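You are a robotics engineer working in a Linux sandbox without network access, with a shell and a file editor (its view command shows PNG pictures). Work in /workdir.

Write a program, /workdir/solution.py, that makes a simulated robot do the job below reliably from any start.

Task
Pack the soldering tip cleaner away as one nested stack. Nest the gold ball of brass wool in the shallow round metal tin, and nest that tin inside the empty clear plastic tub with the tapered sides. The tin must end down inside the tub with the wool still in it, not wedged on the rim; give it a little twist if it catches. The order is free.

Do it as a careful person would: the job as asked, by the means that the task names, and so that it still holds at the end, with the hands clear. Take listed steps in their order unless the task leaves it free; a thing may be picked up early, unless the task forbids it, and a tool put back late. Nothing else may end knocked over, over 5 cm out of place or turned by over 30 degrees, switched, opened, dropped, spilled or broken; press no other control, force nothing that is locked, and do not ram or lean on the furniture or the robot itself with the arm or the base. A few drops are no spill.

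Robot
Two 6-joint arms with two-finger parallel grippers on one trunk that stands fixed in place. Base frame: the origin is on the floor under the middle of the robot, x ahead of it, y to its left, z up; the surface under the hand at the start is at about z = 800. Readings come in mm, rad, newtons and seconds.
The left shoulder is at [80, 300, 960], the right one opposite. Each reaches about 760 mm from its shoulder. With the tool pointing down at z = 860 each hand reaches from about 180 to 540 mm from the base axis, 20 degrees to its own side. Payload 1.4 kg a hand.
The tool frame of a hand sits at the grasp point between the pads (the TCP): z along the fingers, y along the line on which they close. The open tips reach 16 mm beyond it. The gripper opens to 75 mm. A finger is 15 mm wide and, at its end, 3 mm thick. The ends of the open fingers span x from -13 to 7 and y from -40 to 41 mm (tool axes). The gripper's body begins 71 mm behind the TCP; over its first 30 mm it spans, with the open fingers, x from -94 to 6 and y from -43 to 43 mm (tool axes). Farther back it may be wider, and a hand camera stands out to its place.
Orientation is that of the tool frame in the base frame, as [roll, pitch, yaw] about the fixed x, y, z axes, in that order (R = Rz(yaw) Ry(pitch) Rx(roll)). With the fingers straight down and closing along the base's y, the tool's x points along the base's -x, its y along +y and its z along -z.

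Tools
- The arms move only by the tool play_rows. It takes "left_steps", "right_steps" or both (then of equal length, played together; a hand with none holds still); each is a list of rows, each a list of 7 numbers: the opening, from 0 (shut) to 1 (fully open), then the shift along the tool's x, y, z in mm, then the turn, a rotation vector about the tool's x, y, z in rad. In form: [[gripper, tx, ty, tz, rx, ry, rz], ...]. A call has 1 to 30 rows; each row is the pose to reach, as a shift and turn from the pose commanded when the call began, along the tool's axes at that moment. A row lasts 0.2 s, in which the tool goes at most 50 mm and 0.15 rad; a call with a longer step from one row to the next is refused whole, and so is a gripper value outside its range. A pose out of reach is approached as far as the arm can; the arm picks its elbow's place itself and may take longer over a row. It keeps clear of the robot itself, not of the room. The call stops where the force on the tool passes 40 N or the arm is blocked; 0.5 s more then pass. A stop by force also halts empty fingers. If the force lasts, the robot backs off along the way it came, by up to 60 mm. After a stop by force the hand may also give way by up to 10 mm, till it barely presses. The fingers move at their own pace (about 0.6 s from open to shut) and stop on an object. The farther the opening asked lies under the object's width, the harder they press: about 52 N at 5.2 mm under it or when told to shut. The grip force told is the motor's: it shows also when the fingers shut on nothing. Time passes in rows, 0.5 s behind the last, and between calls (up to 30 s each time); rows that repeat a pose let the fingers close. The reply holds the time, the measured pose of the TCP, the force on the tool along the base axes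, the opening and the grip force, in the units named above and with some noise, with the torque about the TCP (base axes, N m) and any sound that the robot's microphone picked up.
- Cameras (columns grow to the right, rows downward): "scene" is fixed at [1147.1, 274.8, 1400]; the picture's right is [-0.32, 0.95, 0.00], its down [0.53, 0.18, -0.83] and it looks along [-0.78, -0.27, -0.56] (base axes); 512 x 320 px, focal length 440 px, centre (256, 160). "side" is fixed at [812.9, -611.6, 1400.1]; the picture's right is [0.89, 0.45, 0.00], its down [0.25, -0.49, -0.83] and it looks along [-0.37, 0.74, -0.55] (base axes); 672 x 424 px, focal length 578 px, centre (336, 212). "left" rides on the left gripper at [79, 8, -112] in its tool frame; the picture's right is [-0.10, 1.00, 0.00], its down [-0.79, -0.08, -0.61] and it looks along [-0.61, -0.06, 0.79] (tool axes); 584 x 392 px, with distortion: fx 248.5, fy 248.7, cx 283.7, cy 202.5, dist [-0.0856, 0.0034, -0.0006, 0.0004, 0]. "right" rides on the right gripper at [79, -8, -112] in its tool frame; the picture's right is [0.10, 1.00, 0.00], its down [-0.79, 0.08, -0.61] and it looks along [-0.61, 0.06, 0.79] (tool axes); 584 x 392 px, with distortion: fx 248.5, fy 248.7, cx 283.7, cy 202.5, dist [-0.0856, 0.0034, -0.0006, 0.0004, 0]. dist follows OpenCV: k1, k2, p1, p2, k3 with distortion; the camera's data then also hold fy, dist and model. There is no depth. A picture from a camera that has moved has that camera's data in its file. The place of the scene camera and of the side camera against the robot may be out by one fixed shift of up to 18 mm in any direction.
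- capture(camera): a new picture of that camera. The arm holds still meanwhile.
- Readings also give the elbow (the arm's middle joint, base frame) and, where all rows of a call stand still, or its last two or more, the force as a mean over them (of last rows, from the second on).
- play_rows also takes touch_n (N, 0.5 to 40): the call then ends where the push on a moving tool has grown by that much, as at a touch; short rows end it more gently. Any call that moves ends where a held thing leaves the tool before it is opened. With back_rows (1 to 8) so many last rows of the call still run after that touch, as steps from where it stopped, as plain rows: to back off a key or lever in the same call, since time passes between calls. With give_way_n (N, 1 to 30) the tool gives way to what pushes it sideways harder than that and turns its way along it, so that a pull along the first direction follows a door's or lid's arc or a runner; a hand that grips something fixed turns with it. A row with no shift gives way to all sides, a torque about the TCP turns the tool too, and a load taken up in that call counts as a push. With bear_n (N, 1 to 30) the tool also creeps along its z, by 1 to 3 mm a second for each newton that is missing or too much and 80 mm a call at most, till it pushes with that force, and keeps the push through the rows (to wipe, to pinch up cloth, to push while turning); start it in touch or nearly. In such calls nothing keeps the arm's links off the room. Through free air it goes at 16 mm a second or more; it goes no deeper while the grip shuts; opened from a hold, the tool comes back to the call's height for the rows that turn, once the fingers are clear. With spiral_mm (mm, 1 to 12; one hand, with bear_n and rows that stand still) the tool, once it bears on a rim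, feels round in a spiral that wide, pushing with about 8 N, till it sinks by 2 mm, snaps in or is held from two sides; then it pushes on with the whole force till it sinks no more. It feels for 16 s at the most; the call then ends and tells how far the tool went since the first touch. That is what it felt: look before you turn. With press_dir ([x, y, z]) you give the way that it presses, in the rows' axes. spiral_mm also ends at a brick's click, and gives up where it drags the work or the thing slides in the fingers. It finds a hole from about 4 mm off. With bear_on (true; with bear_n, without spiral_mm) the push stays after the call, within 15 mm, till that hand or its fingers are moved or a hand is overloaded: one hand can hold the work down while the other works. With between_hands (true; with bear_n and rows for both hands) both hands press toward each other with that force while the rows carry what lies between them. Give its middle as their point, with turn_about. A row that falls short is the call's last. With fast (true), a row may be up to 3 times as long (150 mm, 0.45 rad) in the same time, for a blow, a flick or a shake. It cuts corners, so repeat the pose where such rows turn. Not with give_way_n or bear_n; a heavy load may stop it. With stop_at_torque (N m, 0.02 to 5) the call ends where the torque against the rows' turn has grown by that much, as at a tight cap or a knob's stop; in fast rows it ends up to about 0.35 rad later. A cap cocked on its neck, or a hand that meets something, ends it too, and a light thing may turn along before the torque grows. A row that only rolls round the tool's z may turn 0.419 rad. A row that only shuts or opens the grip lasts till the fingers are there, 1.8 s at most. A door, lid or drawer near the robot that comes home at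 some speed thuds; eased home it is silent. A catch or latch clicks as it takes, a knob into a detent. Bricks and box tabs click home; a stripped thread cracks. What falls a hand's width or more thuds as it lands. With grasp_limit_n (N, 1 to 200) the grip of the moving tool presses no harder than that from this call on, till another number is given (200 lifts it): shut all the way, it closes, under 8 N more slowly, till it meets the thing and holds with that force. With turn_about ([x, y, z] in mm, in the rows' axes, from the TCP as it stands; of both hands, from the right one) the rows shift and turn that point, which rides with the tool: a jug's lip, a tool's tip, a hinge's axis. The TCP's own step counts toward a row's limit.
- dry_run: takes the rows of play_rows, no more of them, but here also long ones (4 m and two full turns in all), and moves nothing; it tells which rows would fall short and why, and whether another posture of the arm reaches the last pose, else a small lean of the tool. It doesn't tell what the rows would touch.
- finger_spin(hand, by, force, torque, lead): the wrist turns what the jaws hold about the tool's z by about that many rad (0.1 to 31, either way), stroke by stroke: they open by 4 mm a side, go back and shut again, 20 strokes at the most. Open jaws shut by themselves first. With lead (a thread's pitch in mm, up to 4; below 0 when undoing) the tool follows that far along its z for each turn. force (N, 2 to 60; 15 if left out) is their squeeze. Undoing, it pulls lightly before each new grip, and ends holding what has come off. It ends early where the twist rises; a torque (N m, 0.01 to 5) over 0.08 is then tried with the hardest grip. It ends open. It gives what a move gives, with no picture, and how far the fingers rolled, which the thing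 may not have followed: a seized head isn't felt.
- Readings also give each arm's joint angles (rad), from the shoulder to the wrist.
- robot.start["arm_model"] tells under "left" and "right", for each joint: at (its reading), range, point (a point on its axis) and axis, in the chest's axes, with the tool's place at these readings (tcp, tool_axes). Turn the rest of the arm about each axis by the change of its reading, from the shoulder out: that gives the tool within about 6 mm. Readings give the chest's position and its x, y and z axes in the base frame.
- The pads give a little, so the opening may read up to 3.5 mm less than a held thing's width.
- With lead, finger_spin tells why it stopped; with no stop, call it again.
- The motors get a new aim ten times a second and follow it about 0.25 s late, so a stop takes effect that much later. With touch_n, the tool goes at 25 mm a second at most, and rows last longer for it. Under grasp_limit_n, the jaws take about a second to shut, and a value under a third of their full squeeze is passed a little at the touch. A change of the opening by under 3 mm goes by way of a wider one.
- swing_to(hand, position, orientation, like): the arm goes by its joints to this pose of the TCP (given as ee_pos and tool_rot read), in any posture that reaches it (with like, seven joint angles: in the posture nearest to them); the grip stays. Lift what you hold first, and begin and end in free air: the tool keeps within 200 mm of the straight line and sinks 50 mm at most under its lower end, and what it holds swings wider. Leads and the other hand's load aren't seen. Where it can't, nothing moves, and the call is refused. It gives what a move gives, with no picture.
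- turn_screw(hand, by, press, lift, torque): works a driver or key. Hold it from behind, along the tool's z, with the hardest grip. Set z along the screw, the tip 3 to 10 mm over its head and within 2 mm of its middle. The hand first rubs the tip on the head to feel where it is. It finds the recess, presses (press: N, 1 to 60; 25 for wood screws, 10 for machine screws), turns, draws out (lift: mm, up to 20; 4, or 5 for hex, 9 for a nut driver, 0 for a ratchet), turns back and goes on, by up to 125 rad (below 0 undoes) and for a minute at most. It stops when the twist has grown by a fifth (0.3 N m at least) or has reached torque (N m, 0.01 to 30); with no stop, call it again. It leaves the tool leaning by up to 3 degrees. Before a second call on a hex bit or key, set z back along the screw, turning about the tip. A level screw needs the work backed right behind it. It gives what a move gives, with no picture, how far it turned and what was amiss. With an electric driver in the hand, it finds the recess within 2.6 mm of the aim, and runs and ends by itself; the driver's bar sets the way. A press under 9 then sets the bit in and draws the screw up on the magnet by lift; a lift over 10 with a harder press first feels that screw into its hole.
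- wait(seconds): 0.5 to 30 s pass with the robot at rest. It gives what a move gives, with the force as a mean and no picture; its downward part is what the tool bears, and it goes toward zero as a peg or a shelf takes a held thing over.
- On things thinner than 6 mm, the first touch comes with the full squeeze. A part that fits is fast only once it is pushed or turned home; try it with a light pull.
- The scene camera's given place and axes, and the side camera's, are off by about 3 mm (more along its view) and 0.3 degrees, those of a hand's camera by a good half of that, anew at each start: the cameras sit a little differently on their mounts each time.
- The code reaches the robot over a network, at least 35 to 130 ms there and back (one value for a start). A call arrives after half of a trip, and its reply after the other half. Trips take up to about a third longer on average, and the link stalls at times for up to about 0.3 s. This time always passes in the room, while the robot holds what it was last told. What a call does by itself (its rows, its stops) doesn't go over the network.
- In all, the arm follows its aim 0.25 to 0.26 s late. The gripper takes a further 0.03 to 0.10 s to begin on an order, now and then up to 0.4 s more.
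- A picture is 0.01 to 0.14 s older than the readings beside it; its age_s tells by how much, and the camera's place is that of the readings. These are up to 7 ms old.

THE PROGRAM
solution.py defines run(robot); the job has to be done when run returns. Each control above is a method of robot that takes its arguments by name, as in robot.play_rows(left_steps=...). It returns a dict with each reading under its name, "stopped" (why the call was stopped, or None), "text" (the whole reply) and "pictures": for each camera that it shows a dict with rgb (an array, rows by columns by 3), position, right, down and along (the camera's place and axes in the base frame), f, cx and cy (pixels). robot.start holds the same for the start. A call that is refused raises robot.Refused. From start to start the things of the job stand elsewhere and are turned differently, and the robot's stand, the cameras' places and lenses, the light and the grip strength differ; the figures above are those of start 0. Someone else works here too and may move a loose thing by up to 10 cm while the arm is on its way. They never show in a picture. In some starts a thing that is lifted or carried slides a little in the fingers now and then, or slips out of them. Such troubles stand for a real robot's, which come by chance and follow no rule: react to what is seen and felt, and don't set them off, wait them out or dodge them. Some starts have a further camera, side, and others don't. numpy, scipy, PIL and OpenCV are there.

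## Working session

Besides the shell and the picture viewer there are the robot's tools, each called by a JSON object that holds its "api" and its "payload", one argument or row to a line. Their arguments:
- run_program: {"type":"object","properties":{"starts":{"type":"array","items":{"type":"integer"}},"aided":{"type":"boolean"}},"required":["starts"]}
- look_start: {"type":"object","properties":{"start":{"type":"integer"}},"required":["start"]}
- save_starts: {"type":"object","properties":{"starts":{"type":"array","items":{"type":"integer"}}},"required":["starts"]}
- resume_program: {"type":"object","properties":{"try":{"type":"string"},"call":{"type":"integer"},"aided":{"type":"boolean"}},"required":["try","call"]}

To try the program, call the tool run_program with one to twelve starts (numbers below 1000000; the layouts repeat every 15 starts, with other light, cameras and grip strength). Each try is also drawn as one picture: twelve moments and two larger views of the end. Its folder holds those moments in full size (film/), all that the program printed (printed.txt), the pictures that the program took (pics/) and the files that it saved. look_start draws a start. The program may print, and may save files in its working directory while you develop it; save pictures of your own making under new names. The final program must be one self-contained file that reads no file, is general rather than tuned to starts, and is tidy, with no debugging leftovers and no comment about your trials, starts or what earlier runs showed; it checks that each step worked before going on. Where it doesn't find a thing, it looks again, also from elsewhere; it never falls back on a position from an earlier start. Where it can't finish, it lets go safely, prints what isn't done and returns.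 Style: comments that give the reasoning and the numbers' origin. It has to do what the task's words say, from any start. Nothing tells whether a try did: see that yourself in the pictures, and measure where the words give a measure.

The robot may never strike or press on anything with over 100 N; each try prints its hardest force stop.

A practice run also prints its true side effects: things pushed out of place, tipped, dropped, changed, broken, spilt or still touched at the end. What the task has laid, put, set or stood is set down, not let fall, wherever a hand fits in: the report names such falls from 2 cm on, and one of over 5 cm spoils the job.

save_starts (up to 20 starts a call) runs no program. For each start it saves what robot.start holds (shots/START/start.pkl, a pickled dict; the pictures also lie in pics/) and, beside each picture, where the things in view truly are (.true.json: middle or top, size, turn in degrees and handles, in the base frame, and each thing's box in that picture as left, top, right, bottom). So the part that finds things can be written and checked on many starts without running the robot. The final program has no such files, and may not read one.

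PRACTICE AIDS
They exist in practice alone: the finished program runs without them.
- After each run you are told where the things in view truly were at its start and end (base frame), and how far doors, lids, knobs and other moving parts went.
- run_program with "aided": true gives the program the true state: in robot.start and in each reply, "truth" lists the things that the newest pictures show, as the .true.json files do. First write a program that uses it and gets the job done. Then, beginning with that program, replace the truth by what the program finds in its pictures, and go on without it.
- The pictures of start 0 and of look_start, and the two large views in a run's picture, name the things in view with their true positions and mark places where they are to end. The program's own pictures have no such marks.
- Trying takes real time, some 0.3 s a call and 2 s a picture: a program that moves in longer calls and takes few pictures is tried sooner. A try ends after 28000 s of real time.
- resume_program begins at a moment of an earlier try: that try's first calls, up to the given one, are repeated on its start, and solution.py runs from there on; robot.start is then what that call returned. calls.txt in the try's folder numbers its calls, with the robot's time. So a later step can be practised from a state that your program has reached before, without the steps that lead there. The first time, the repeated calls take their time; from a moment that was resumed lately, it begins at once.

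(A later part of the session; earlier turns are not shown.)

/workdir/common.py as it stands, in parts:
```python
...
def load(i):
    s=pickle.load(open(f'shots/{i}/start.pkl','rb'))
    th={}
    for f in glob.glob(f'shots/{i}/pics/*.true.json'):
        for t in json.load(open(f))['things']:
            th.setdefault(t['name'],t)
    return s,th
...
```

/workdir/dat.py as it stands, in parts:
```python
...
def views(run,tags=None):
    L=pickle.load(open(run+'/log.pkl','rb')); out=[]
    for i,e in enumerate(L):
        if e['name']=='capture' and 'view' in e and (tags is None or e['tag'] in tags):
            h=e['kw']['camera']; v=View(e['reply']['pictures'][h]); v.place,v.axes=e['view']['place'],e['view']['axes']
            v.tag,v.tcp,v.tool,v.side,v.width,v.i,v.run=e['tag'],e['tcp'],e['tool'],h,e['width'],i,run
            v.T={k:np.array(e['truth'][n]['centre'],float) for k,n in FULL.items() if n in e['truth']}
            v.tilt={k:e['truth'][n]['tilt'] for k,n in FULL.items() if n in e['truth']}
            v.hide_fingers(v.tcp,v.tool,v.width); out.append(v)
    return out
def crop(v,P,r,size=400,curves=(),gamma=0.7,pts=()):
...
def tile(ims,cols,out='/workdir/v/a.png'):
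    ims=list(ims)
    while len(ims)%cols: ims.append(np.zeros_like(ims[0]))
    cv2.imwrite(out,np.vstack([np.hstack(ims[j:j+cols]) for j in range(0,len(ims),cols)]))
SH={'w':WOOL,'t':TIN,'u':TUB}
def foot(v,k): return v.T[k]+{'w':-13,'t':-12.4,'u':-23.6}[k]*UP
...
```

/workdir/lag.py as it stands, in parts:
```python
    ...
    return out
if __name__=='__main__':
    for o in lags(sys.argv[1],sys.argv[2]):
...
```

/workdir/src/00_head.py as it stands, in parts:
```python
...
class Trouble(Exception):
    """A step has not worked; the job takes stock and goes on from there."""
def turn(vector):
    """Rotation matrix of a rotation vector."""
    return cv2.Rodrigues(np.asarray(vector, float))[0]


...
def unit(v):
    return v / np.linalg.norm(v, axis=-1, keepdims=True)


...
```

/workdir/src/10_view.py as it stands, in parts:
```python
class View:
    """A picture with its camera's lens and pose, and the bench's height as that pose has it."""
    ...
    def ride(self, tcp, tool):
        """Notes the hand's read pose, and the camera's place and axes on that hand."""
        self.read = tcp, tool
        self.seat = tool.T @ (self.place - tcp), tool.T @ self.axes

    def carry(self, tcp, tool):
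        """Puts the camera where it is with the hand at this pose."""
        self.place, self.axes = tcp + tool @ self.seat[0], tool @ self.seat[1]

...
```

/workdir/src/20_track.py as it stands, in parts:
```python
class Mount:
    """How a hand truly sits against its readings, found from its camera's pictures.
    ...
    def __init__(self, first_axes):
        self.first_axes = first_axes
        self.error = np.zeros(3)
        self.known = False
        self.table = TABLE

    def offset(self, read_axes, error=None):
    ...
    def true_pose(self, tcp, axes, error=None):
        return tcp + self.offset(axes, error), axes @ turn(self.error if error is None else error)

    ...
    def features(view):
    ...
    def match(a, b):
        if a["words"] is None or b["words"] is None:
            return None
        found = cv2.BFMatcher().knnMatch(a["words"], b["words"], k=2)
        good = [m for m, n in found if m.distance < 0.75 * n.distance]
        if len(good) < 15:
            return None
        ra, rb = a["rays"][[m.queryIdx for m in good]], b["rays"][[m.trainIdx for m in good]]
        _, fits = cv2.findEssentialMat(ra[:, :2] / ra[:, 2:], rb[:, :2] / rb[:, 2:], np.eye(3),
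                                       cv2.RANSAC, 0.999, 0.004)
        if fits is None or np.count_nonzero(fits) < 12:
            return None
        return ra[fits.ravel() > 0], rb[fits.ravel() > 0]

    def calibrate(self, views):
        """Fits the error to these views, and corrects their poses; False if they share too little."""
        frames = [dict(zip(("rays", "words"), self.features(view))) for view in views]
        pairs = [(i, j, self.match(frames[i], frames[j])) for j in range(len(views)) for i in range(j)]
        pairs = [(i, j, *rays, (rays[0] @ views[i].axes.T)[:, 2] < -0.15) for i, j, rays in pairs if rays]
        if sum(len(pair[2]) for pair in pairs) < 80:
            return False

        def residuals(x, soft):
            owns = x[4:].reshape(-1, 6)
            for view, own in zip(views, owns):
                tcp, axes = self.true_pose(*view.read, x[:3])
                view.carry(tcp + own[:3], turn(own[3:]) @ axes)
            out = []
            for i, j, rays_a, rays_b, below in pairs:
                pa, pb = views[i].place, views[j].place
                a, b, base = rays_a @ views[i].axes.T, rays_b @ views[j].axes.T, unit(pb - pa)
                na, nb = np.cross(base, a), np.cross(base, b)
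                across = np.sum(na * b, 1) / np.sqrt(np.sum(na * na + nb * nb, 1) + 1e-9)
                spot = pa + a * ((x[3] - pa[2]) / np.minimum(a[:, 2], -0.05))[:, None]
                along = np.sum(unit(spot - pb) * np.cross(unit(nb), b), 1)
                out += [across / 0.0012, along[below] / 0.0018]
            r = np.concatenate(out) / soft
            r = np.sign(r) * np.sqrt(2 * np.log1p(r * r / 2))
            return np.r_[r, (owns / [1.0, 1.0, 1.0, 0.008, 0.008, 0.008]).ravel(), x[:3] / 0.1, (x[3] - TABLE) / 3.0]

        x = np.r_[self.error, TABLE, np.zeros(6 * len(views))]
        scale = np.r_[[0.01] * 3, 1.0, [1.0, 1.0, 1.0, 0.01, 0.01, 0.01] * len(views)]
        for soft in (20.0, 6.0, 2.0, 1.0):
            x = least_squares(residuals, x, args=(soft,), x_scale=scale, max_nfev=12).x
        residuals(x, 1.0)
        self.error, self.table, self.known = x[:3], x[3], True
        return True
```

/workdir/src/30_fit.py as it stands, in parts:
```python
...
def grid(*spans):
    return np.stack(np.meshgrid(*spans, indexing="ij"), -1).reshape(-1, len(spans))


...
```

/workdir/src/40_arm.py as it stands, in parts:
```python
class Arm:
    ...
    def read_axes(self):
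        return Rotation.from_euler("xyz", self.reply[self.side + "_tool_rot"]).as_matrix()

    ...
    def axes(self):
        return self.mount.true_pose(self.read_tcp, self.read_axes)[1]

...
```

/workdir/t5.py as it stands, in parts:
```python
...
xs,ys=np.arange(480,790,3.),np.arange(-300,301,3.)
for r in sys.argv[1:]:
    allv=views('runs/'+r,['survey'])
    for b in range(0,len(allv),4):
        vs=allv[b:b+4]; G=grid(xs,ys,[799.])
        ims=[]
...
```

```bash
cd /workdir; cat > sv.py <<'E'
from dat import *
def sets(runs):
    for r in runs:
        L=pickle.load(open(r+'/log.pkl','rb')); allv=views(r,['survey'])
        for b in range(0,len(allv),4):
            vs=allv[b:b+4]; s=vs[0].side
            first=Rotation.from_euler('xyz',L[0]['reply'][s+'_tool_rot']).as_matrix()
            for v in vs:
                rp=[l['reply'] for l in L[:v.i] if s+'_ee_pos' in l['reply']][-1]
                u=View(L[v.i]['reply']['pictures'][s]); v.cal=v.place,v.axes; v.place,v.axes=u.place,u.axes
                v.ride(np.array(rp[s+'_ee_pos'],float),Rotation.from_euler('xyz',rp[s+'_tool_rot']).as_matrix()); v.place,v.axes=v.cal
            yield r,first,vs
def marks(vs):
    """camera-frame direction of each thing's middle"""
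    out=[]
    for v in vs:
        for k,sh in SH.items():
            if k=='w' and np.linalg.norm(v.T['w']-v.T['t'])<9: continue
            f,a,w=fit(v,sh,foot(v,k)-UP*5,reach=20,depth=10)
            if w>{'w':.26,'t':.25,'u':.2}[k]: out.append((v,k,unit((f+UP*sh.height/2-v.place)@v.axes),w))
    return out
def errs(ms):
    e=[]
    for v,k,d,w in ms:
        a=v.axes@d; b=v.T[k]-v.place; n=np.linalg.norm(b); b=b/n
        e.append([n*(np.arcsin(a[2])-np.arcsin(b[2])),n*np.linalg.norm(b[:2])*(np.arctan2(a[1],a[0])-np.arctan2(b[1],b[0]))])
    return np.array(e)
if __name__=='__main__':
  for r,first,vs in sets(sorted(glob.glob('runs/01[34]_*'))):
    ms=marks(vs); e=errs(ms)
    print(r[5:],vs[0].side,' '.join('%d%s:%.0f,%.0f'%(vs.index(m[0]),m[1],*x) for m,x in zip(ms,e)))
E
python3 sv.py
```

```text
013_start1 right 0w:-14,2 0t:-10,4 1w:-14,1 1t:-10,3 1u:-10,4 2w:-14,2 2t:-10,5 3w:-15,4 3t:-10,5
013_start1 left 0u:-15,-0 1u:-15,2 2u:-15,1 3u:-15,-3
013_start2 right 0w:-9,-6 0t:-7,-5 0u:-9,-5 1w:-7,-7 1t:-7,-5 1u:-9,-4 2w:-8,-7 2t:-7,-5 2u:-9,-5 3w:-9,-6 3t:-8,-5
013_start2 left 0u:-10,3 1u:-9,4 2u:-10,3 3u:-11,3
013_start3 right 0w:-9,-9 0t:-5,-8 0u:-2,-9 1w:-8,-9 1t:-5,-8 1u:-1,-9 2w:-9,-8 2t:-6,-8 2u:-2,-9 3w:-11,-6 3t:-7,-8 3u:-4,-9
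013_start3 left 0w:-6,3 1w:-5,3 1t:-6,4 2w:-6,3 2t:-7,3 3w:-8,3 3t:-8,4
013_start5 right 0w:-16,-3 0t:-10,0 1w:-15,-3 1t:-10,0 1u:-16,-2 2w:-15,-2 2t:-10,1 3w:-15,-0 3t:-10,1
013_start5 left 1t:-11,2 1u:-16,4 2t:-11,0 3u:-16,0
014_start3 right 0w:-7,-8 0t:-5,-8 0u:-3,-8 1t:-4,-8 1u:-1,-8 2w:-9,-8 2t:-5,-8 2u:-3,-9 3w:-9,-7 3t:-6,-7 3u:-4,-8
014_start5 left 0w:-15,-2 0t:-9,-1 1t:-10,1 1u:-14,3 2w:-15,-2 2t:-9,-0 3w:-14,-2 3t:-9,-2 3u:-14,-0
```

```bash
cd /workdir; cat > t6.py <<'E'
from sv import *
import dat
S=[(r,first,vs,marks(vs)) for r,first,vs in sets(sorted(glob.glob('runs/01[34]_*')))]
src=open('src/20_track.py').read()
for name,rep in [('base',[]),('steep.45',[('< -0.15','< -0.45')]),('steep.6',[('< -0.15','< -0.6')]),
    ('own2',[('[1.0, 1.0, 1.0, 0.008, 0.008, 0.008]','[0.5,0.5,0.5, 0.004, 0.004, 0.004]')]),
    ('noplane',[('along[below] / 0.0018','along[below] / 1.0')]),
    ('tight',[('along[below] / 0.0018','along[below] / 0.0007'),('< -0.15','< -0.35')])]:
    s=src
    for a,b in rep: assert a in s; s=s.replace(a,b)
    g=dict(vars(dat)); exec(s,g); out=[]
    for r,first,vs,ms in S:
        m=g['Mount'](first); m.calibrate(vs); out.append([*errs(ms).mean(0),m.table-800,np.degrees(m.error[1])])
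    print(name); print(np.array(out).T)
E
python3 t6.py
```

```text
base
[[-12.  -15.   -8.  -10.2  -5.1  -6.6 -13.1 -13.6  -4.7 -12.1]
 [  3.3  -0.   -5.4   3.9  -8.1   3.2  -0.8   1.7  -8.   -0.7]
 [  1.4  -1.   -3.6  -2.4   0.3  -1.7  -3.   -4.9   0.7  -4. ]
 [  0.5  -0.1   3.5   2.    1.6   0.2   3.   -0.1   1.7  -0.5]]
steep.45
[[-17.4 -18.5  -6.6 -13.9  -4.4 -12.2 -12.   -8.6  -4.8  -9.8]
 [ -1.3   1.4  -5.2   3.7  -8.1   4.1  -3.2  -0.2  -8.1  -1. ]
 [ -5.3  -3.3  -3.   -3.6   0.6  -4.7  -4.7  -2.3   0.5  -3.2]
 [  0.8   0.6   3.3   2.6   1.6   1.1   2.3  -1.    1.7  -0.9]]
steep.6
[[-13.8 -11.9 -14.1  -4.8   0.5  -4.4  -7.9  -2.1   1.5  -2. ]
 [  1.4   1.2  -3.5   0.8  -8.6   2.8  -2.4  -1.7 -10.2  -1.5]
 [ -1.8  -2.7  -1.2   0.3   1.7  -2.3  -2.6   0.2   2.1  -0.2]
 [  0.6  -0.3   4.5   1.2   0.7  -0.1   2.   -2.1   0.5  -2.1]]
own2
[[ -9.5 -12.8  -7.1  -8.4  -3.   -3.5 -11.6 -10.3  -2.9 -10.1]
 [  3.   -1.   -5.3   3.4  -8.    3.3  -0.9   0.6  -7.9  -1.1]
 [  2.7   0.8  -4.2  -1.9   1.7  -0.3  -3.3  -4.1   2.2  -3.9]
 [  0.1  -0.5   3.4   1.8   1.3  -0.3   2.7  -0.7   1.4  -0.8]]
noplane
[[ 0.  -3.2  3.9  5.7  5.8  4.4  1.7  3.   4.1  3.1]
 [ 0.9 -4.5 -5.4  1.3 -7.8  2.3 -5.  -3.  -8.5 -2.8]
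 [ 0.   0.   0.   0.   0.   0.   0.   0.   0.   0. ]
 [-1.6 -2.2  1.6 -0.5 -0.2 -1.6  0.1 -3.   0.1 -3. ]]
tight
[[-13.5 -15.4  -6.1 -13.5  -7.9 -10.8  -7.   -7.8  -5.9 -11.1]
 [  2.2  -0.2  -5.2   4.4  -8.2   3.9  -2.9  -0.7  -8.2  -1.3]
 [ -0.6  -1.   -3.1  -3.9  -1.3  -3.9  -3.2  -1.8   0.2  -3.5]
 [  0.6  -0.1   3.2   2.5   2.1   0.8   1.6  -1.2   1.8  -0.6]]
```

```bash
cd /workdir; cat > t7.py <<'E'
from sv import *
import dat
src=open('src/20_track.py').read()
S=[]
for r,first,vs in sets(sorted(glob.glob('runs/013_*'))):
    L=pickle.load(open(r+'/log.pkl','rb')); s=vs[0].side; M=[]
    for v in views(r,['tin far','wool far','tub far','wool pick 60','wool pick 0','tin pick 60','tin pick 0','wool carry 0'])[:22]:
        if v.side!=s: continue
        k={'tin':'t','woo':'w','tub':'u'}[v.tag[:3]]
        if 'carry' in v.tag: k='t'
        f,a,w=fit(v,SH[k],foot(v,k)-UP*4,reach=14,lean=.06)
        if w<.2: continue
        rp=[l['reply'] for l in L[:v.i] if s+'_ee_pos' in l['reply']][-1]
        fc,ac=(f-v.place)@v.axes,a@v.axes
        u=View(L[v.i]['reply']['pictures'][s]); v.place,v.axes=u.place,u.axes
        v.ride(np.array(rp[s+'_ee_pos'],float),Rotation.from_euler('xyz',rp[s+'_tool_rot']).as_matrix())
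        M.append((v,k,fc,ac,'far' if 'far' in v.tag else 'near'))
    S.append((r,first,vs,M))
for name,rep in [('base',[]),('weak',[('along[below] / 0.0018','along[below] / 0.01')]),('noplane',[('along[below] / 0.0018','along[below] / 1.0')])]:
    s=src
    for a,b in rep: assert a in s; s=s.replace(a,b)
    g=dict(vars(dat)); exec(s,g); print(name)
    for r,first,vs,M in S:
        m=g['Mount'](first); m.calibrate(vs); E={'far':[],'near':[]}
        for v,k,fc,ac,kind in M:
            v.carry(*m.true_pose(*v.read)); E[kind].append([*(v.place+v.axes@fc-foot(v,k)),*np.degrees((v.axes@ac)[:2])])
        if M: print('  ',r[9:],vs[0].side[0],np.mean(E['far'],0),np.mean(E['near'],0))
E
python3 t7.py
```

```text
base
   start1 r [-9.1 -4.8 -4.   1.2  0.7] [-4.2 -2.5 -3.5  1.6 -1.5]
   start1 l [-7.5  1.5 -5.8  1.7  0. ] [-2.8  2.5 -1.3  0.6  0.4]
   start2 r [-1.8 -3.7 -3.6  0.9 -0.2] [ 0.7 -3.3 -0.5 -0.   0.4]
   start2 l [-1.9  5.5 -3.3  1.5 -0.3] [ 2.1  4.7 -1.   0.7  0.2]
   start3 r [-1.9 -8.1 -0.1  1.   0.9] [ 2.1 -7.2  1.9  0.3  0.4]
   start3 l [ 4.2  2.3 -4.2  0.5  0.3] [ 5.3 -0.5 -3.1 -0.3  0.5]
   start5 r [-4.4 -5.3 -9.8  1.8  0.3] [ 0.2 -4.  -5.2  1.  -0.7]
   start5 l [-4.7  3.6 -8.6  2.2 -0.7] [ 1.4  1.7 -6.7  0.3  0. ]
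weak
   start1 r [-8.  -5.2 -3.6  0.9  1. ] [-3.6 -2.7 -3.2  1.4 -1.2]
   start1 l [-7.4  1.9 -6.   1.7 -0.2] [-2.5  2.8 -1.5  0.5  0.2]
   start2 r [-2.  -3.4 -3.5  0.9 -0.3] [ 0.5 -3.2 -0.4 -0.   0.2]
   start2 l [-2.1  5.1 -3.1  1.5 -0.2] [ 1.9  4.4 -0.7  0.7  0.3]
   start3 r [-0.7 -7.9  1.4  0.5  1. ] [ 2.8 -6.5  2.8 -0.2  0.4]
   start3 l [ 5.1  2.  -3.2  0.2  0.2] [ 5.7 -0.8 -2.4 -0.6  0.4]
   start5 r [-3.3 -4.6 -8.1  1.3  0.3] [ 0.6 -3.6 -4.1  0.6 -0.7]
   start5 l [-4.2  3.4 -7.8  2.  -0.7] [ 1.5  1.5 -6.1  0.1  0. ]
noplane
   start1 r [-2.6 -2.2  4.2 -1.4  1. ] [-1.3 -0.7  2.8 -0.9 -0.9]
   start1 l [-3.8 -2.5  2.2 -0.3  0.6] [-1.8 -1.4  3.5 -1.4  1.2]
   start2 r [ 3.5 -2.3  4.  -1.2  0.2] [ 3.2 -1.9  3.6 -2.1  0.8]
   start2 l [ 2.6 -0.4  7.4 -1.   0.5] [ 3.9 -1.   7.5 -1.7  1.2]
   start3 r [ 1.9 -5.5  6.8 -0.8  0.6] [ 3.7 -3.9  5.9 -1.5 -0.1]
   start3 l [ 7.4 -2.   3.  -1.2  0.8] [ 5.9 -3.2  2.4 -2.1  0.9]
   start5 r [ 5.6 -1.1  2.8 -1.8  0.7] [ 4.  -0.8  3.  -2.5  0. ]
   start5 l [ 1.6  0.4  2.8 -0.7 -0.3] [ 2.9 -1.5  1.7 -2.6  0.6]
```

```bash
cd /workdir; python3 - <<'E'
s=open('src/20_track.py').read()
a=s.index('    def calibrate')
s=s[:a]+'''    def calibrate(self, views):
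        """Fits the error so that the rays to shared features meet, and poses the views by it.

        Each view keeps a small error of its own (1 mm, half a degree) for the joints' play.
        """
        frames = [self.features(view) for view in views]
        pairs = [(i, j, self.match(frames[i], frames[j])) for j in range(len(views)) for i in range(j)]
        pairs = [(i, j, *rays) for i, j, rays in pairs if rays]
        if sum(len(pair[2]) for pair in pairs) < 80:
            raise Trouble("the hand's pictures share too little to calibrate it")

        def residuals(x, soft):
            owns = x[3:].reshape(-1, 6)
            for view, own in zip(views, owns):
                tcp, axes = self.true_pose(*view.read, x[:3])
                view.carry(tcp + own[:3], turn(own[3:]) @ axes)
            out = []
            for i, j, rays_a, rays_b in pairs:
                base = unit(views[j].place - views[i].place)
                a, b = rays_a @ views[i].axes.T, rays_b @ views[j].axes.T
                na, nb = np.cross(base, a), np.cross(base, b)
                out.append(np.sum(na * b, 1) / np.sqrt(np.sum(na * na + nb * nb, 1) + 1e-9))
            # A true match misses by a third of a pixel (0.0012 rad); the logarithm mutes false ones.
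            r = np.concatenate(out) / (0.0012 * soft)
            r = np.sign(r) * np.sqrt(2 * np.log1p(r * r / 2))
            return np.r_[r, (owns / [1.0, 1.0, 1.0, 0.008, 0.008, 0.008]).ravel(), x[:3] / 0.1]

        x = np.r_[self.error, np.zeros(6 * len(views))]
        scale = np.r_[[0.01] * 3, [1.0, 1.0, 1.0, 0.01, 0.01, 0.01] * len(views)]
        for soft in (20.0, 6.0, 2.0, 1.0):
            x = least_squares(residuals, x, args=(soft,), x_scale=scale, max_nfev=12).x
        residuals(x, 1.0)
        self.error, self.known = x[:3], True
'''
s=s.replace("        self.table = TABLE\n","")
s=s.replace('''        if a["words"] is None or b["words"] is None:
            return None
        found = cv2.BFMatcher().knnMatch(a["words"], b["words"], k=2)''','''        (rays_a, words_a), (rays_b, words_b) = a, b
        if words_a is None or words_b is None:
            return None
        found = cv2.BFMatcher().knnMatch(words_a, words_b, k=2)''')
s=s.replace('''a["rays"][[m.queryIdx for m in good]], b["rays"][[m.trainIdx for m in good]]''','''rays_a[[m.queryIdx for m in good]], rays_b[[m.trainIdx for m in good]]''')
open('src/20_track.py','w').write(s)
s=open('t5.py').read()
s=s.replace('from dat import *','from sv import *').replace('''for r in sys.argv[1:]:
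    allv=views('runs/'+r,['survey'])
    for b in range(0,len(allv),4):
        vs=allv[b:b+4]; G=grid(xs,ys,[799.])''','''for r,first,vs in sets(['runs/'+r for r in sys.argv[1:]]):
    if 1:
        Mount(first).calibrate(vs); G=grid(xs,ys,[803.]); r=r[5:]''').replace('d>25','d>35')
open('t5.py','w').write(s)
E
python3 t5.py 013_start1 013_start2 013_start3 013_start5
```

```text
013_start1 right w true 0.33 c1.00 false 0.22 c0.02 [600.  27.] | comb 0.33 / 0.09 [621. -81.]  1.6
013_start1 right t true 0.31 c0.99 false 0.14 c0.43 [693. 123.] | comb 0.31 / 0.14 [768. -69.]  4.9
013_start1 right u true 0.18 c1.00 false 0.14 c1.00 [507. 246.] | comb 0.18 / 0.14 [507. 246.]  5.6
013_start1 left w true 0.19 c1.00 false 0.17 c0.41 [708. -18.] | comb 0.19 / 0.10 [708. -15.] load 1.8
013_start1 left t true 0.17 c0.00 false 0.18 c0.25 [ 732. -285.] | comb 0.05 / 0.13 [ 609. -297.] load 6.1
013_start1 left u true 0.23 c1.00 false 0.11 c0.79 [786. -39.] | comb 0.23 / 0.09 [786. -57.] load 5.4
013_start2 right w true 0.35 c1.00 false 0.24 c0.00 [525. 270.] | comb 0.35 / 0.08 [ 780. -201.]  1.2
013_start2 right t true 0.31 c0.99 false 0.14 c0.41 [ 723. -189.] | comb 0.31 / 0.10 [513. -75.]  4.5
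013_start2 right u true 0.21 c0.99 false 0.11 c1.00 [510. 138.] | comb 0.21 / 0.11 [510. 138.]  4.7
013_start2 left w true 0.21 c1.00 false 0.18 c0.03 [ 777. -186.] | comb 0.21 / 0.10 [ 531. -126.] load 1.1
013_start2 left t true 0.14 c0.00 false 0.15 c0.69 [690. -81.] | comb 0.04 / 0.13 [693. -81.] load 4.2
013_start2 left u true 0.24 c1.00 false 0.09 c0.63 [ 543. -288.] | comb 0.24 / 0.08 [738. 129.] load 4.4
013_start3 right w true 0.28 c0.98 false 0.20 c0.20 [744. 288.] | comb 0.28 / 0.09 [750. 285.]  1.1
013_start3 right t true 0.30 c1.00 false 0.16 c0.03 [696. 261.] | comb 0.30 / 0.14 [693. 171.]  4.1
013_start3 right u true 0.18 c0.98 false 0.10 c0.51 [663. -33.] | comb 0.18 / 0.08 [ 666. -255.]  5.9
013_start3 left w true 0.33 c0.64 false 0.27 c0.00 [615. -42.] | comb 0.25 / 0.08 [618. -42.]  1.1
013_start3 left t true 0.25 c1.00 false 0.13 c0.97 [ 486. -162.] | comb 0.25 / 0.13 [ 489. -165.]  3.9
013_start3 left u true 0.08 c1.00 false 0.11 c1.00 [654. -84.] | comb 0.08 / 0.11 [654. -84.]  5.7
013_start5 right w true 0.32 c0.99 false 0.22 c0.03 [570. 120.] | comb 0.32 / 0.09 [ 687. -201.]  1.7
013_start5 right t true 0.26 c0.87 false 0.16 c0.35 [777. -84.] | comb 0.24 / 0.11 [555.  21.]  5.2
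013_start5 right u true 0.15 c0.73 false 0.10 c1.00 [555. 234.] | comb 0.12 / 0.10 [555. 234.]  5.7
013_start5 left w true 0.16 c1.00 false 0.20 c0.17 [768. -24.] | comb 0.16 / 0.09 [573. -33.] load 1.3
013_start5 left t true 0.22 c0.00 false 0.17 c0.74 [732.  15.] | comb 0.07 / 0.14 [735.  12.] load 4.6
013_start5 left u true 0.18 c1.00 false 0.09 c0.15 [600. 123.] | comb 0.18 / 0.09 [534. 243.] load 5.5
```

```bash
cd /workdir; cat calib.py; cat pairs.py; cat > t8.py <<'E'
from dat import *
ims=[]
for r in ('013_start1','013_start2','013_start3','013_start5'):
    for tag in ('tin far','tin pick 60','tin pick 14','tin carry 1'):
        vs=[v for v in views('runs/'+r,[tag]) if np.linalg.norm(v.T['w']-v.T['t'])<9]
        if not vs: ims.append(np.zeros((300,300,3),np.uint8)); continue
        v=vs[0]; ims.append(crop(v,v.T['t'],45,300))
tile(ims,4)
E
python3 t8.py
```

```text
from dat import *
import copy
def peaks(v,sh,f,a):
    px,n,idx=outline(v,sh,f[None],a[None],6); S=np.arange(-2,2.01,0.1)
    P=px+S[:,None,None,None]*n
    gx,gy=(sample(im,P) for im in slopes(v,0.7)); st=np.mean(gx*n[...,:1]+gy*n[...,1:],2); m=np.linalg.norm(st,axis=-1)
    for k,e in enumerate(sh.edges):
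        if e[4] is not None: m[:,idx==k]=np.maximum(0,st[:,idx==k,:2]@e[4])
    k=np.argmax(m*np.exp(-S[:,None]**2/30),0); w=np.sqrt(m.max(0))*(k>0)*(k<len(S)-1)*(sample(v.free,px)[0,...,0].min(1)>.9)
    return px[0],n[0],S[k],w,idx
def calib(make,p0,D,free,iters=8):
    p=np.array(p0,float); poses=[[f,a] for v,f,a in D]
    for it in range(iters):
        H=np.zeros((len(p),len(p))); g=np.zeros(len(p)); back=[]; allr=[]
        for (v,_,_),(f,a) in zip(D,poses):
            sh=make(p); px,n,s,w,idx=peaks(v,sh,f,a)
            def d(sh,f,a): return np.mean(np.sum((outline(v,sh,f[None],a[None],6)[0][0]-px)*n,-1),1)
            Jp=np.array([d(sh,f+0.1*e,a)/0.1 for e in np.eye(3)]+[d(sh,f,unit(a+0.002*e))/0.002 for e in np.eye(3)[:2]]).T
            Js=np.array([d(make(p+0.02*e),f,a)/0.02 if fr else 0*s for e,fr in zip(np.eye(len(p)),free)]).T
            W=w/(1+(s/0.5)**2)/0.3**2/0.4
            A=Jp.T@(W[:,None]*Jp)+np.diag([.001,.001,.001,1/.02**2,1/.02**2]); b=Jp.T@(W*s)-np.r_[0,0,0,a[:2]/.02**2]; B=Jp.T@(W[:,None]*Js)
            Ai=np.linalg.inv(A); H+=Js.T@(W[:,None]*Js)-B.T@Ai@B; g+=Js.T@(W*s)-B.T@Ai@b; back.append((Ai,b,B)); allr.append(s[w>0])
        dp=np.linalg.solve(H+np.eye(len(p))*4,g); p+=dp
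        for q,(Ai,b,B) in zip(poses,back):
            x=Ai@(b-B@dp); q[0]=q[0]+x[:3]; q[1]=unit(q[1]+np.r_[x[3:],0])
        print(np.round(p,2).tolist(),'%.3f'%np.median(np.abs(np.concatenate(allr))))
    return p,poses
def gather(runs,k,tags,cond=lambda v:True):
    D=[]
    for r in runs:
        for v in views(r):
            if v.tag in tags and v.tilt[k]<3 and cond(v):
                f,a,w=fit(v,SH[k],foot(v,k),reach=15)
                if w>0.25: D.append((v,f,a))
    return D
def scale(D,poses,k):
    rows=[];y=[];keys=sorted({(v.run,v.side) for v,_,_ in D})
    for (v,_,_),(f,a) in zip(D,poses):
        for c in range(3):
            r=np.zeros(1+3*len(keys)); r[0]=(f-v.place)[c]; r[1+3*keys.index((v.run,v.side))+c]=1; rows.append(r); y.append((f-foot(v,k))[c])
    rows=np.array(rows);y=np.array(y); w=np.ones(len(y))
    for _ in range(10):
        x=np.linalg.lstsq(rows*w[:,None],y*w,rcond=None)[0]; r=y-rows@x; w=1/np.sqrt(1+(r/1.5)**2)
    print('too far by %.3f'%x[0],'rms',r.reshape(-1,3).std(0),'bias',x[1:].reshape(-1,3).tolist().__len__(),x[1:].reshape(-1,3).mean(0)); return x[0]
from dat import *
def pairs(runs,show_=False):
    P=[]
    for r in runs:
        for v in views(r):
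            if not any(t in v.tag for t in('pick','far','dst','carry','lift','grip')): continue
            F={}
            for k in 'wtu':
                if v.tilt[k]>3 or np.linalg.norm(v.T[k]-v.place)>260: continue
                if k=='w' and np.linalg.norm((v.T['w']-v.T['t'])[:2])<5 and v.T['w'][2]-v.T['t'][2]<25: continue
                if k=='t' and v.tilt['w']>5 and np.linalg.norm((v.T['w']-v.T['t'])[:2])<15: continue
                px,_,_=outline(v,SH[k],foot(v,k)[None],UP[None],3)
                if (sample(v.free,px)>.9).mean()<0.6: continue
                f,a,w=fit(v,SH[k],foot(v,k),reach=14)
                if w>0.22:
                    F[k]=f
                    if v.T[k][2]>835: v.hide_thing(SH[k],f,a)
            for a,b in('wt','tu'):
                if a in F and b in F: P.append((a,b,F[a]-v.place,F[b]-v.place,foot(v,a)-foot(v,b),v.run[5:]+' '+v.tag))
    return P
def solve(P):
    def res(x):
        s=dict(zip('wtu',x[:3])); dz=dict(zip('wtu',[x[3],0,x[4]])); out=[]
        for a,b,fa,fb,T,_ in P:
            e=fa/(1+s[a])-UP*dz[a]-fb/(1+s[b])+UP*dz[b]-T
            C=np.eye(3)*(0.5**2)+0.015**2*(T@T*np.eye(3)-np.outer(T,T))+np.outer(fa,fa)*.005**2+np.outer(fb,fb)*.005**2
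            out.append((np.linalg.solve(np.linalg.cholesky(C),e),e))
        return out
    o=least_squares(lambda x:np.ravel([r[0] for r in res(x)]),np.zeros(5),loss='cauchy',f_scale=2)
    print('too far (w,t,u)',np.round(o.x[:3],4).tolist(),'too high (w,u)',np.round(o.x[3:],2).tolist(),'+-',np.round(np.sqrt(np.diag(np.linalg.inv(o.jac.T@o.jac))),4).tolist())
    return res(o.x)
if __name__=='__main__':
    P=pairs([r for a in sys.argv[1:] for r in glob.glob('runs/'+a+'*')]); R=solve(P)
    for p,r in zip(P,R):
        if 'carry' in p[5] or np.abs(r[0]).max()>3: print(p[5],p[0]+p[1],r[1])
    print(len(P))
```

View /workdir/v/a.png

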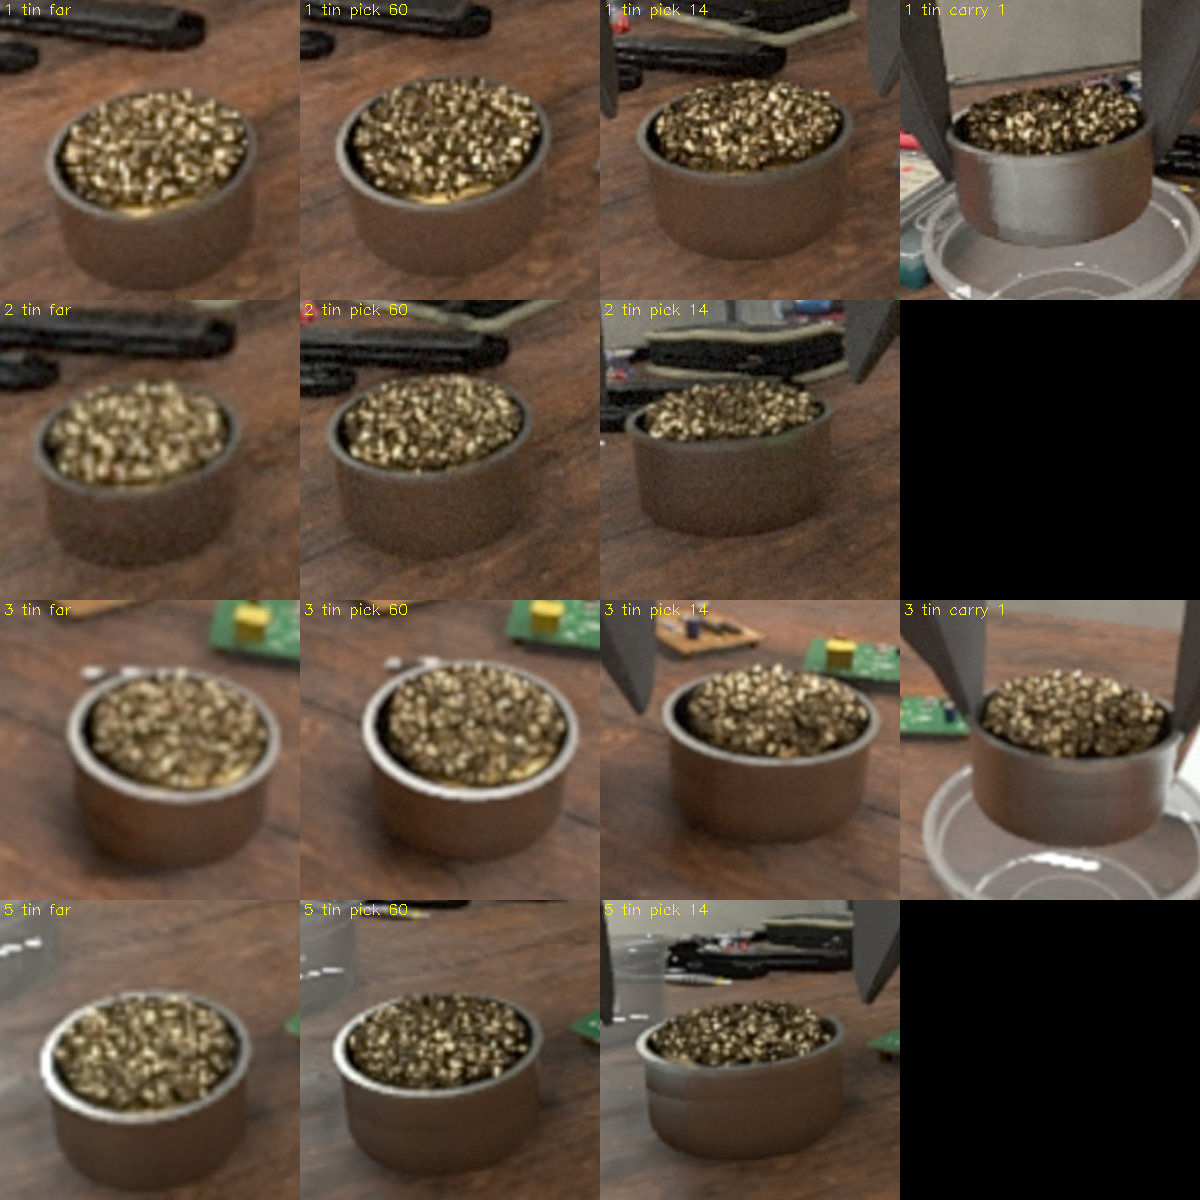

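```bash
cd /workdir; cat > t9.py <<'E'
from dat import *
ims=[]
for r in ('013_start1','013_start2','013_start3','013_start5'):
    allv=[v for v in views('runs/'+r) if v.width>74]
    for s in ('left','right'):
        vs=[v for v in allv if v.side==s][:12]; v=vs[0]
        v.rgb=np.clip(np.mean([u.rgb for u in vs],0)*1.5,0,255).astype(np.uint8)
        ln=np.linspace(0,1,8)[:,None]
        for sg in(1,-1):
            y=sg*37.5
            a,b,c=[v.tcp+v.tool@np.array(p) for p in ([6,y,16],[-4,y,16],[6,y+sg*7,-10])]
            cur=[(a+(b-a)*ln,(0,255,0)),(a+(c-a)*ln,(0,255,255))]
            v.tag=s
            ims.append(crop(v,v.tcp+v.tool@[2,y,8],20,280,curves=cur))
tile(ims,4)
E
python3 t9.py
```

```text
(no output)
```

View /workdir/v/a.png

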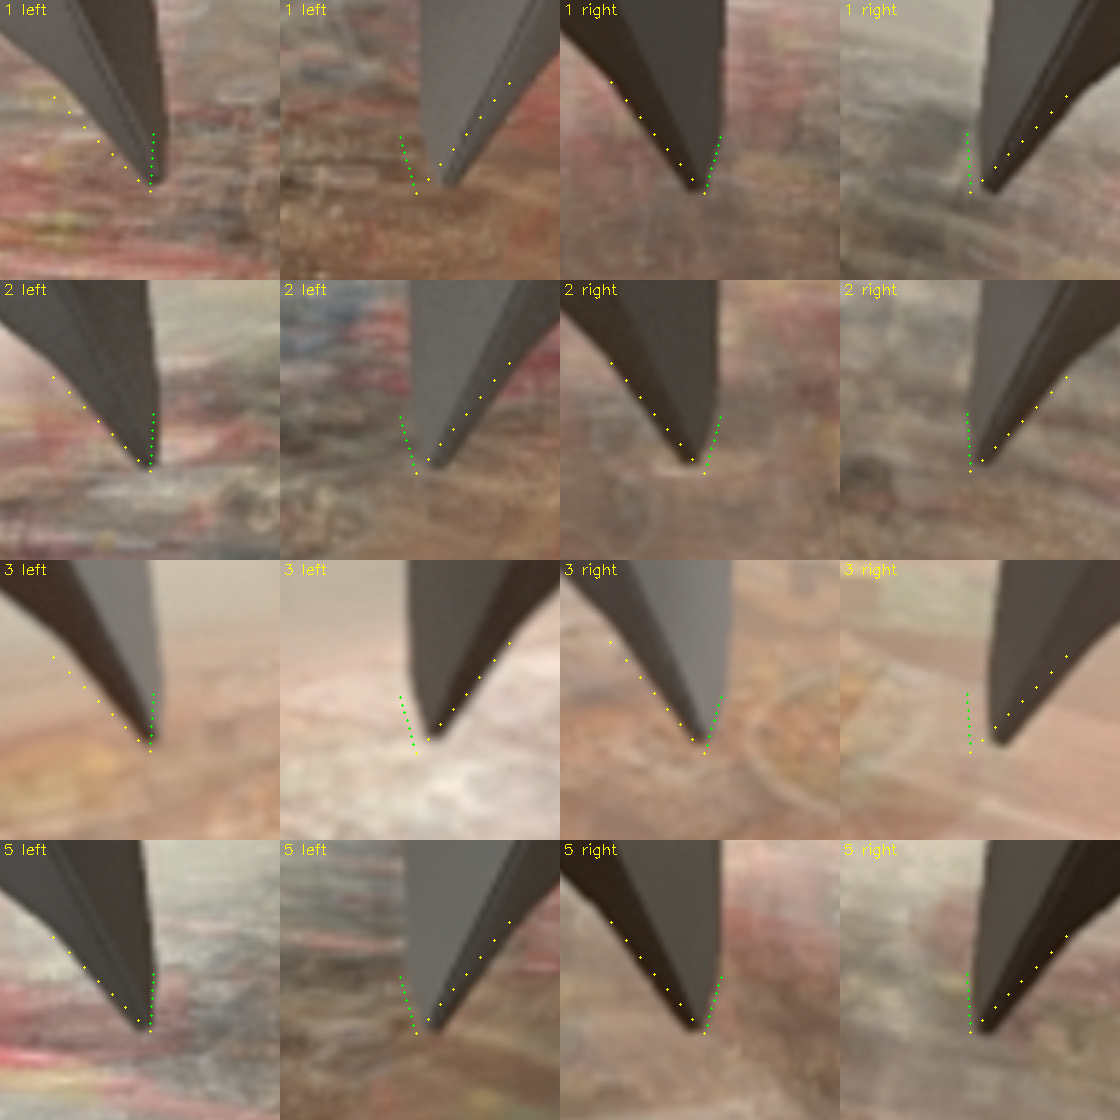

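```bash
cd /workdir; cat > steps.py <<'E'
import pickle,sys,numpy as np
from scipy.spatial.transform import Rotation
np.set_printoptions(linewidth=200,suppress=True,precision=1,floatmode='fixed')
L=pickle.load(open('runs/'+sys.argv[1]+'/log.pkl','rb')); lo,hi=int(sys.argv[2]),int(sys.argv[3]); prev=L[0]['reply']
for i,e in enumerate(L):
    if e['name']!='play_rows': continue
    r=e['reply']; s='left' if 'left_steps' in e['kw'] else 'right'; rows=e['kw'][s+'_steps']
    if lo<=i<=hi:
        p0,p1=np.array(prev[s+'_ee_pos']),np.array(r[s+'_ee_pos']); A=Rotation.from_euler('xyz',prev[s+'_tool_rot']).as_matrix()
        h=(p0-[80,300 if s=='left' else -300,0])*[1,1,0]; h/=np.linalg.norm(h); B=np.array([h,np.cross([0,0,1],h),[0,0,1]])
        T=e['truth']
        print(i,e['tag'][:12],len(rows),'cmd',B@A@rows[-1][1:4],'got',B@(p1-p0),'z %.1f'%p1[2],'F',B@r[s+'_force'],'w',r[s+'_gripper_width'],*([np.array(T[n]['centre'],int)%100 for n in ('brass wool','tip cleaner tin','plastic tub')] if len(sys.argv)>4 else []))
    prev=r
E
python3 steps.py 013_start3 20 85 | cut -c1-130
```

```text
20 tin far 8 cmd [  69.6 -229.9  -16.7] got [  64.7 -230.4  -15.1] z 937.3 F [-4.4  2.8 -1.7] w 74.9
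22 wool far 5 cmd [-42.7  98.6  11.8] got [-41.4  99.8   6.1] z 943.4 F [5.0 0.3 0.6] w 74.9
24 wool far 3 cmd [0.0 0.0 0.0] got [0.0 0.0 0.0] z 943.4 F [6.1 0.5 0.1] w 74.9
25 wool far 7 cmd [ 63.8   4.1 -70.5] got [ 59.9   0.6 -64.5] z 878.9 F [-7.4 -1.2  1.0] w 74.9
27 wool pick 60 4 cmd [ 17.7   1.4 -25.0] got [ 16.5   1.7 -23.2] z 855.7 F [-5.9 -0.3  0.5] w 74.9
29 wool pick 30 1 cmd [ 0.4  0.1 -4.0] got [ 2.0  0.2 -3.2] z 852.5 F [-6.2 -0.4  1.0] w 74.9
30 wool pick 30 1 cmd [-0.9 -0.0 -4.0] got [3.0 0.8 0.1] z 852.6 F [4.2 0.3 1.5] w 74.9
31 wool pick 30 1 cmd [ 0.0 -0.0 -4.0] got [ 1.3  0.5 -1.9] z 850.7 F [-5.1 -0.5  2.6] w 74.9
32 wool pick 30 1 cmd [-1.6 -0.0 -4.0] got [-2.7  0.0 -5.0] z 845.7 F [ 0.9 -0.5  3.4] w 74.9
33 wool pick 30 1 cmd [-1.4 -0.7 -4.0] got [-1.8 -0.5 -4.2] z 841.5 F [1.4 0.6 2.6] w 74.9
34 wool pick 30 1 cmd [-0.8 -0.6 -2.5] got [-0.4  0.1 -1.5] z 840.0 F [0.1 0.1 0.9] w 74.9
36 wool pick 14 1 cmd [-1.9 -1.8 -0.0] got [-2.8 -1.0 -4.7] z 835.3 F [ 1.8 -0.1  0.8] w 74.9
37 wool pick 14 1 cmd [ 0.5 -0.7 -4.0] got [ 0.8 -1.1 -0.9] z 834.4 F [2.0 0.5 1.6] w 74.9
38 wool pick 14 1 cmd [ 0.0 -0.0 -4.0] got [ 1.4  0.1 -1.4] z 833.0 F [-0.3 -0.3  1.9] w 74.9
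39 wool pick 14 1 cmd [-1.0  0.0 -4.0] got [-1.3 -0.1 -5.9] z 827.1 F [-0.4 -0.1  2.3] w 74.9
41 wool pick 0 3 cmd [0.0 0.0 0.0] got [-0.4  0.2 -1.7] z 825.4 F [-4.2  0.6  0.9] w 49.9
43 wool grip 5 cmd [ 2.4 -0.6 48.6] got [-1.5 -0.1 29.9] z 855.3 F [-0.8 -0.2 -2.0] w 49.9
44 wool grip 6 cmd [ 15.6 -51.4 -12.7] got [ 17.4 -50.0   3.9] z 859.2 F [-4.5  0.7  0.2] w 49.9
46 wool carry 0 8 cmd [ 33.9 -67.0  -1.5] got [ 34.7 -68.4  -1.3] z 857.9 F [-12.3   1.2   0.5] w 49.9
48 wool carry 1 1 cmd [-3.1  1.7 -0.5] got [ -4.1   1.2 -10.3] z 847.6 F [ 5.7 -0.2 -0.3] w 49.9
49 wool carry 1 1 cmd [ 0.8  0.4 -4.0] got [ 0.5 -0.0  0.0] z 847.6 F [ 5.2 -0.3  0.7] w 49.9
50 wool carry 1 1 cmd [-0.0  0.0 -4.0] got [1.2 0.4 0.6] z 848.2 F [1.7 0.3 1.1] w 49.9
51 wool carry 1 1 cmd [-0.0 -0.0 -4.0] got [1.9 0.4 0.4] z 848.6 F [ 1.3 -0.4  1.1] w 49.9
53 wool low 3 cmd [-3.9 -0.3 16.5] got [-6.4  0.1 -5.5] z 843.1 F [ 8.8  0.7 -1.1] w 49.9
55 wool carry 2 1 cmd [-4.1  2.1  2.0] got [-3.8  0.7  5.8] z 848.9 F [ 9.8 -0.5 -0.9] w 49.9
56 wool carry 2 1 cmd [-1.1  2.0  2.0] got [-1.5  0.5  0.6] z 849.5 F [15.1  0.3 -2.5] w 49.9
57 wool carry 2 1 cmd [0.2 1.6 2.0] got [-0.1  2.0  1.4] z 850.9 F [ 9.0  0.1 -1.2] w 49.9
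58 wool carry 2 1 cmd [ 0.0 -0.0 -4.0] got [-0.1 -0.3 -1.1] z 849.8 F [ 8.4  0.2 -0.7] w 49.9
59 wool carry 2 1 cmd [-0.0 -0.0 -4.0] got [-0.6  0.3 -2.3] z 847.5 F [ 6.5 -0.7  0.2] w 49.9
60 wool carry 2 1 cmd [ 0.7 -0.1 -4.0] got [ 0.7 -0.2 -0.1] z 847.4 F [-2.0 -0.2 -0.2] w 49.9
61 wool carry 2 1 cmd [-0.0 -0.0 -4.0] got [2.3 0.1 1.2] z 848.6 F [0.8 0.0 1.0] w 49.9
62 wool carry 2 1 cmd [-0.0 -0.0 -4.0] got [ 0.5 -0.5 -1.4] z 847.2 F [ 2.0 -0.2  2.9] w 49.9
63 wool carry 2 1 cmd [-1.8  0.3 -4.0] got [-2.7  0.9 -6.8] z 840.4 F [10.5 -0.5  0.2] w 49.9
64 wool carry 2 1 cmd [-0.0 -0.0 -4.0] got [ 2.9 -0.1 -0.9] z 839.5 F [14.7 -0.4  0.0] w 49.9
65 wool carry 2 1 cmd [-1.7 -0.1 -3.7] got [ 1.6 -0.3 -0.3] z 839.2 F [11.2 -0.1  0.7] w 49.9
66 wool carry 2 1 cmd [ 0.0 -0.0 -3.4] got [ 0.4  0.4 -0.7] z 838.5 F [5.3 0.5 2.7] w 49.9
67 wool carry 2 1 cmd [-0.0 -0.0 -2.7] got [ 1.2  0.4 -0.3] z 838.2 F [7.3 0.0 0.9] w 49.9
69 wool low 3 cmd [0.0 0.0 0.0] got [-1.2 -0.3 -1.2] z 837.0 F [5.2 0.1 2.0] w 56.9
70 wool low 5 cmd [ 3.2  0.1 48.9] got [-6.7  0.3 14.5] z 851.5 F [ 1.9 -0.6 -3.4] w 56.9
71 wool low 3 cmd [0.0 0.0 0.0] got [0.1 0.1 1.0] z 852.5 F [ 4.2 -1.2 -2.1] w 74.9
73 wool check 5 cmd [-13.0  -0.2  35.0] got [-10.6   0.5  42.6] z 895.1 F [ 3.5 -0.5 -2.1] w 74.9
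74 wool check 4 cmd [-77.4  -6.8  48.3] got [-75.3  -3.7  54.0] z 949.1 F [6.8 1.4 0.5] w 74.9
76 wool check 4 cmd [-70.9  -0.5   8.1] got [-71.7  -2.0   9.1] z 958.2 F [ 5.3 -0.7  2.3] w 74.9
77 wool check 9 cmd [-205.4  175.3  -12.1] got [-206.1  173.9   -9.8] z 948.4 F [-2.5 -3.4 -1.9] w 74.9
78 tub far 7 cmd [133.4 116.3   0.4] got [132.6 115.3   0.8] z 943.2 F [-4.8 -0.5 -0.8] w 74.9
80 tin far 5 cmd [ 40.7 104.0  -1.7] got [ 40.1 104.5   1.4] z 944.6 F [-9.0 -2.5 -3.4] w 74.9
82 tin far 3 cmd [0.0 0.0 0.0] got [ 0.1 -0.2  0.1] z 944.7 F [-6.8  0.2 -1.0] w 74.9
83 tin far 6 cmd [ 51.7  -0.6 -50.6] got [ 52.0  -1.2 -49.9] z 894.8 F [-14.3   0.5  -2.1] w 74.9
85 tin pick 60 4 cmd [ 18.5   1.6 -26.4] got [ 17.7  -0.2 -26.4] z 868.4 F [-6.9 -0.6 -1.0] w 74.9
```

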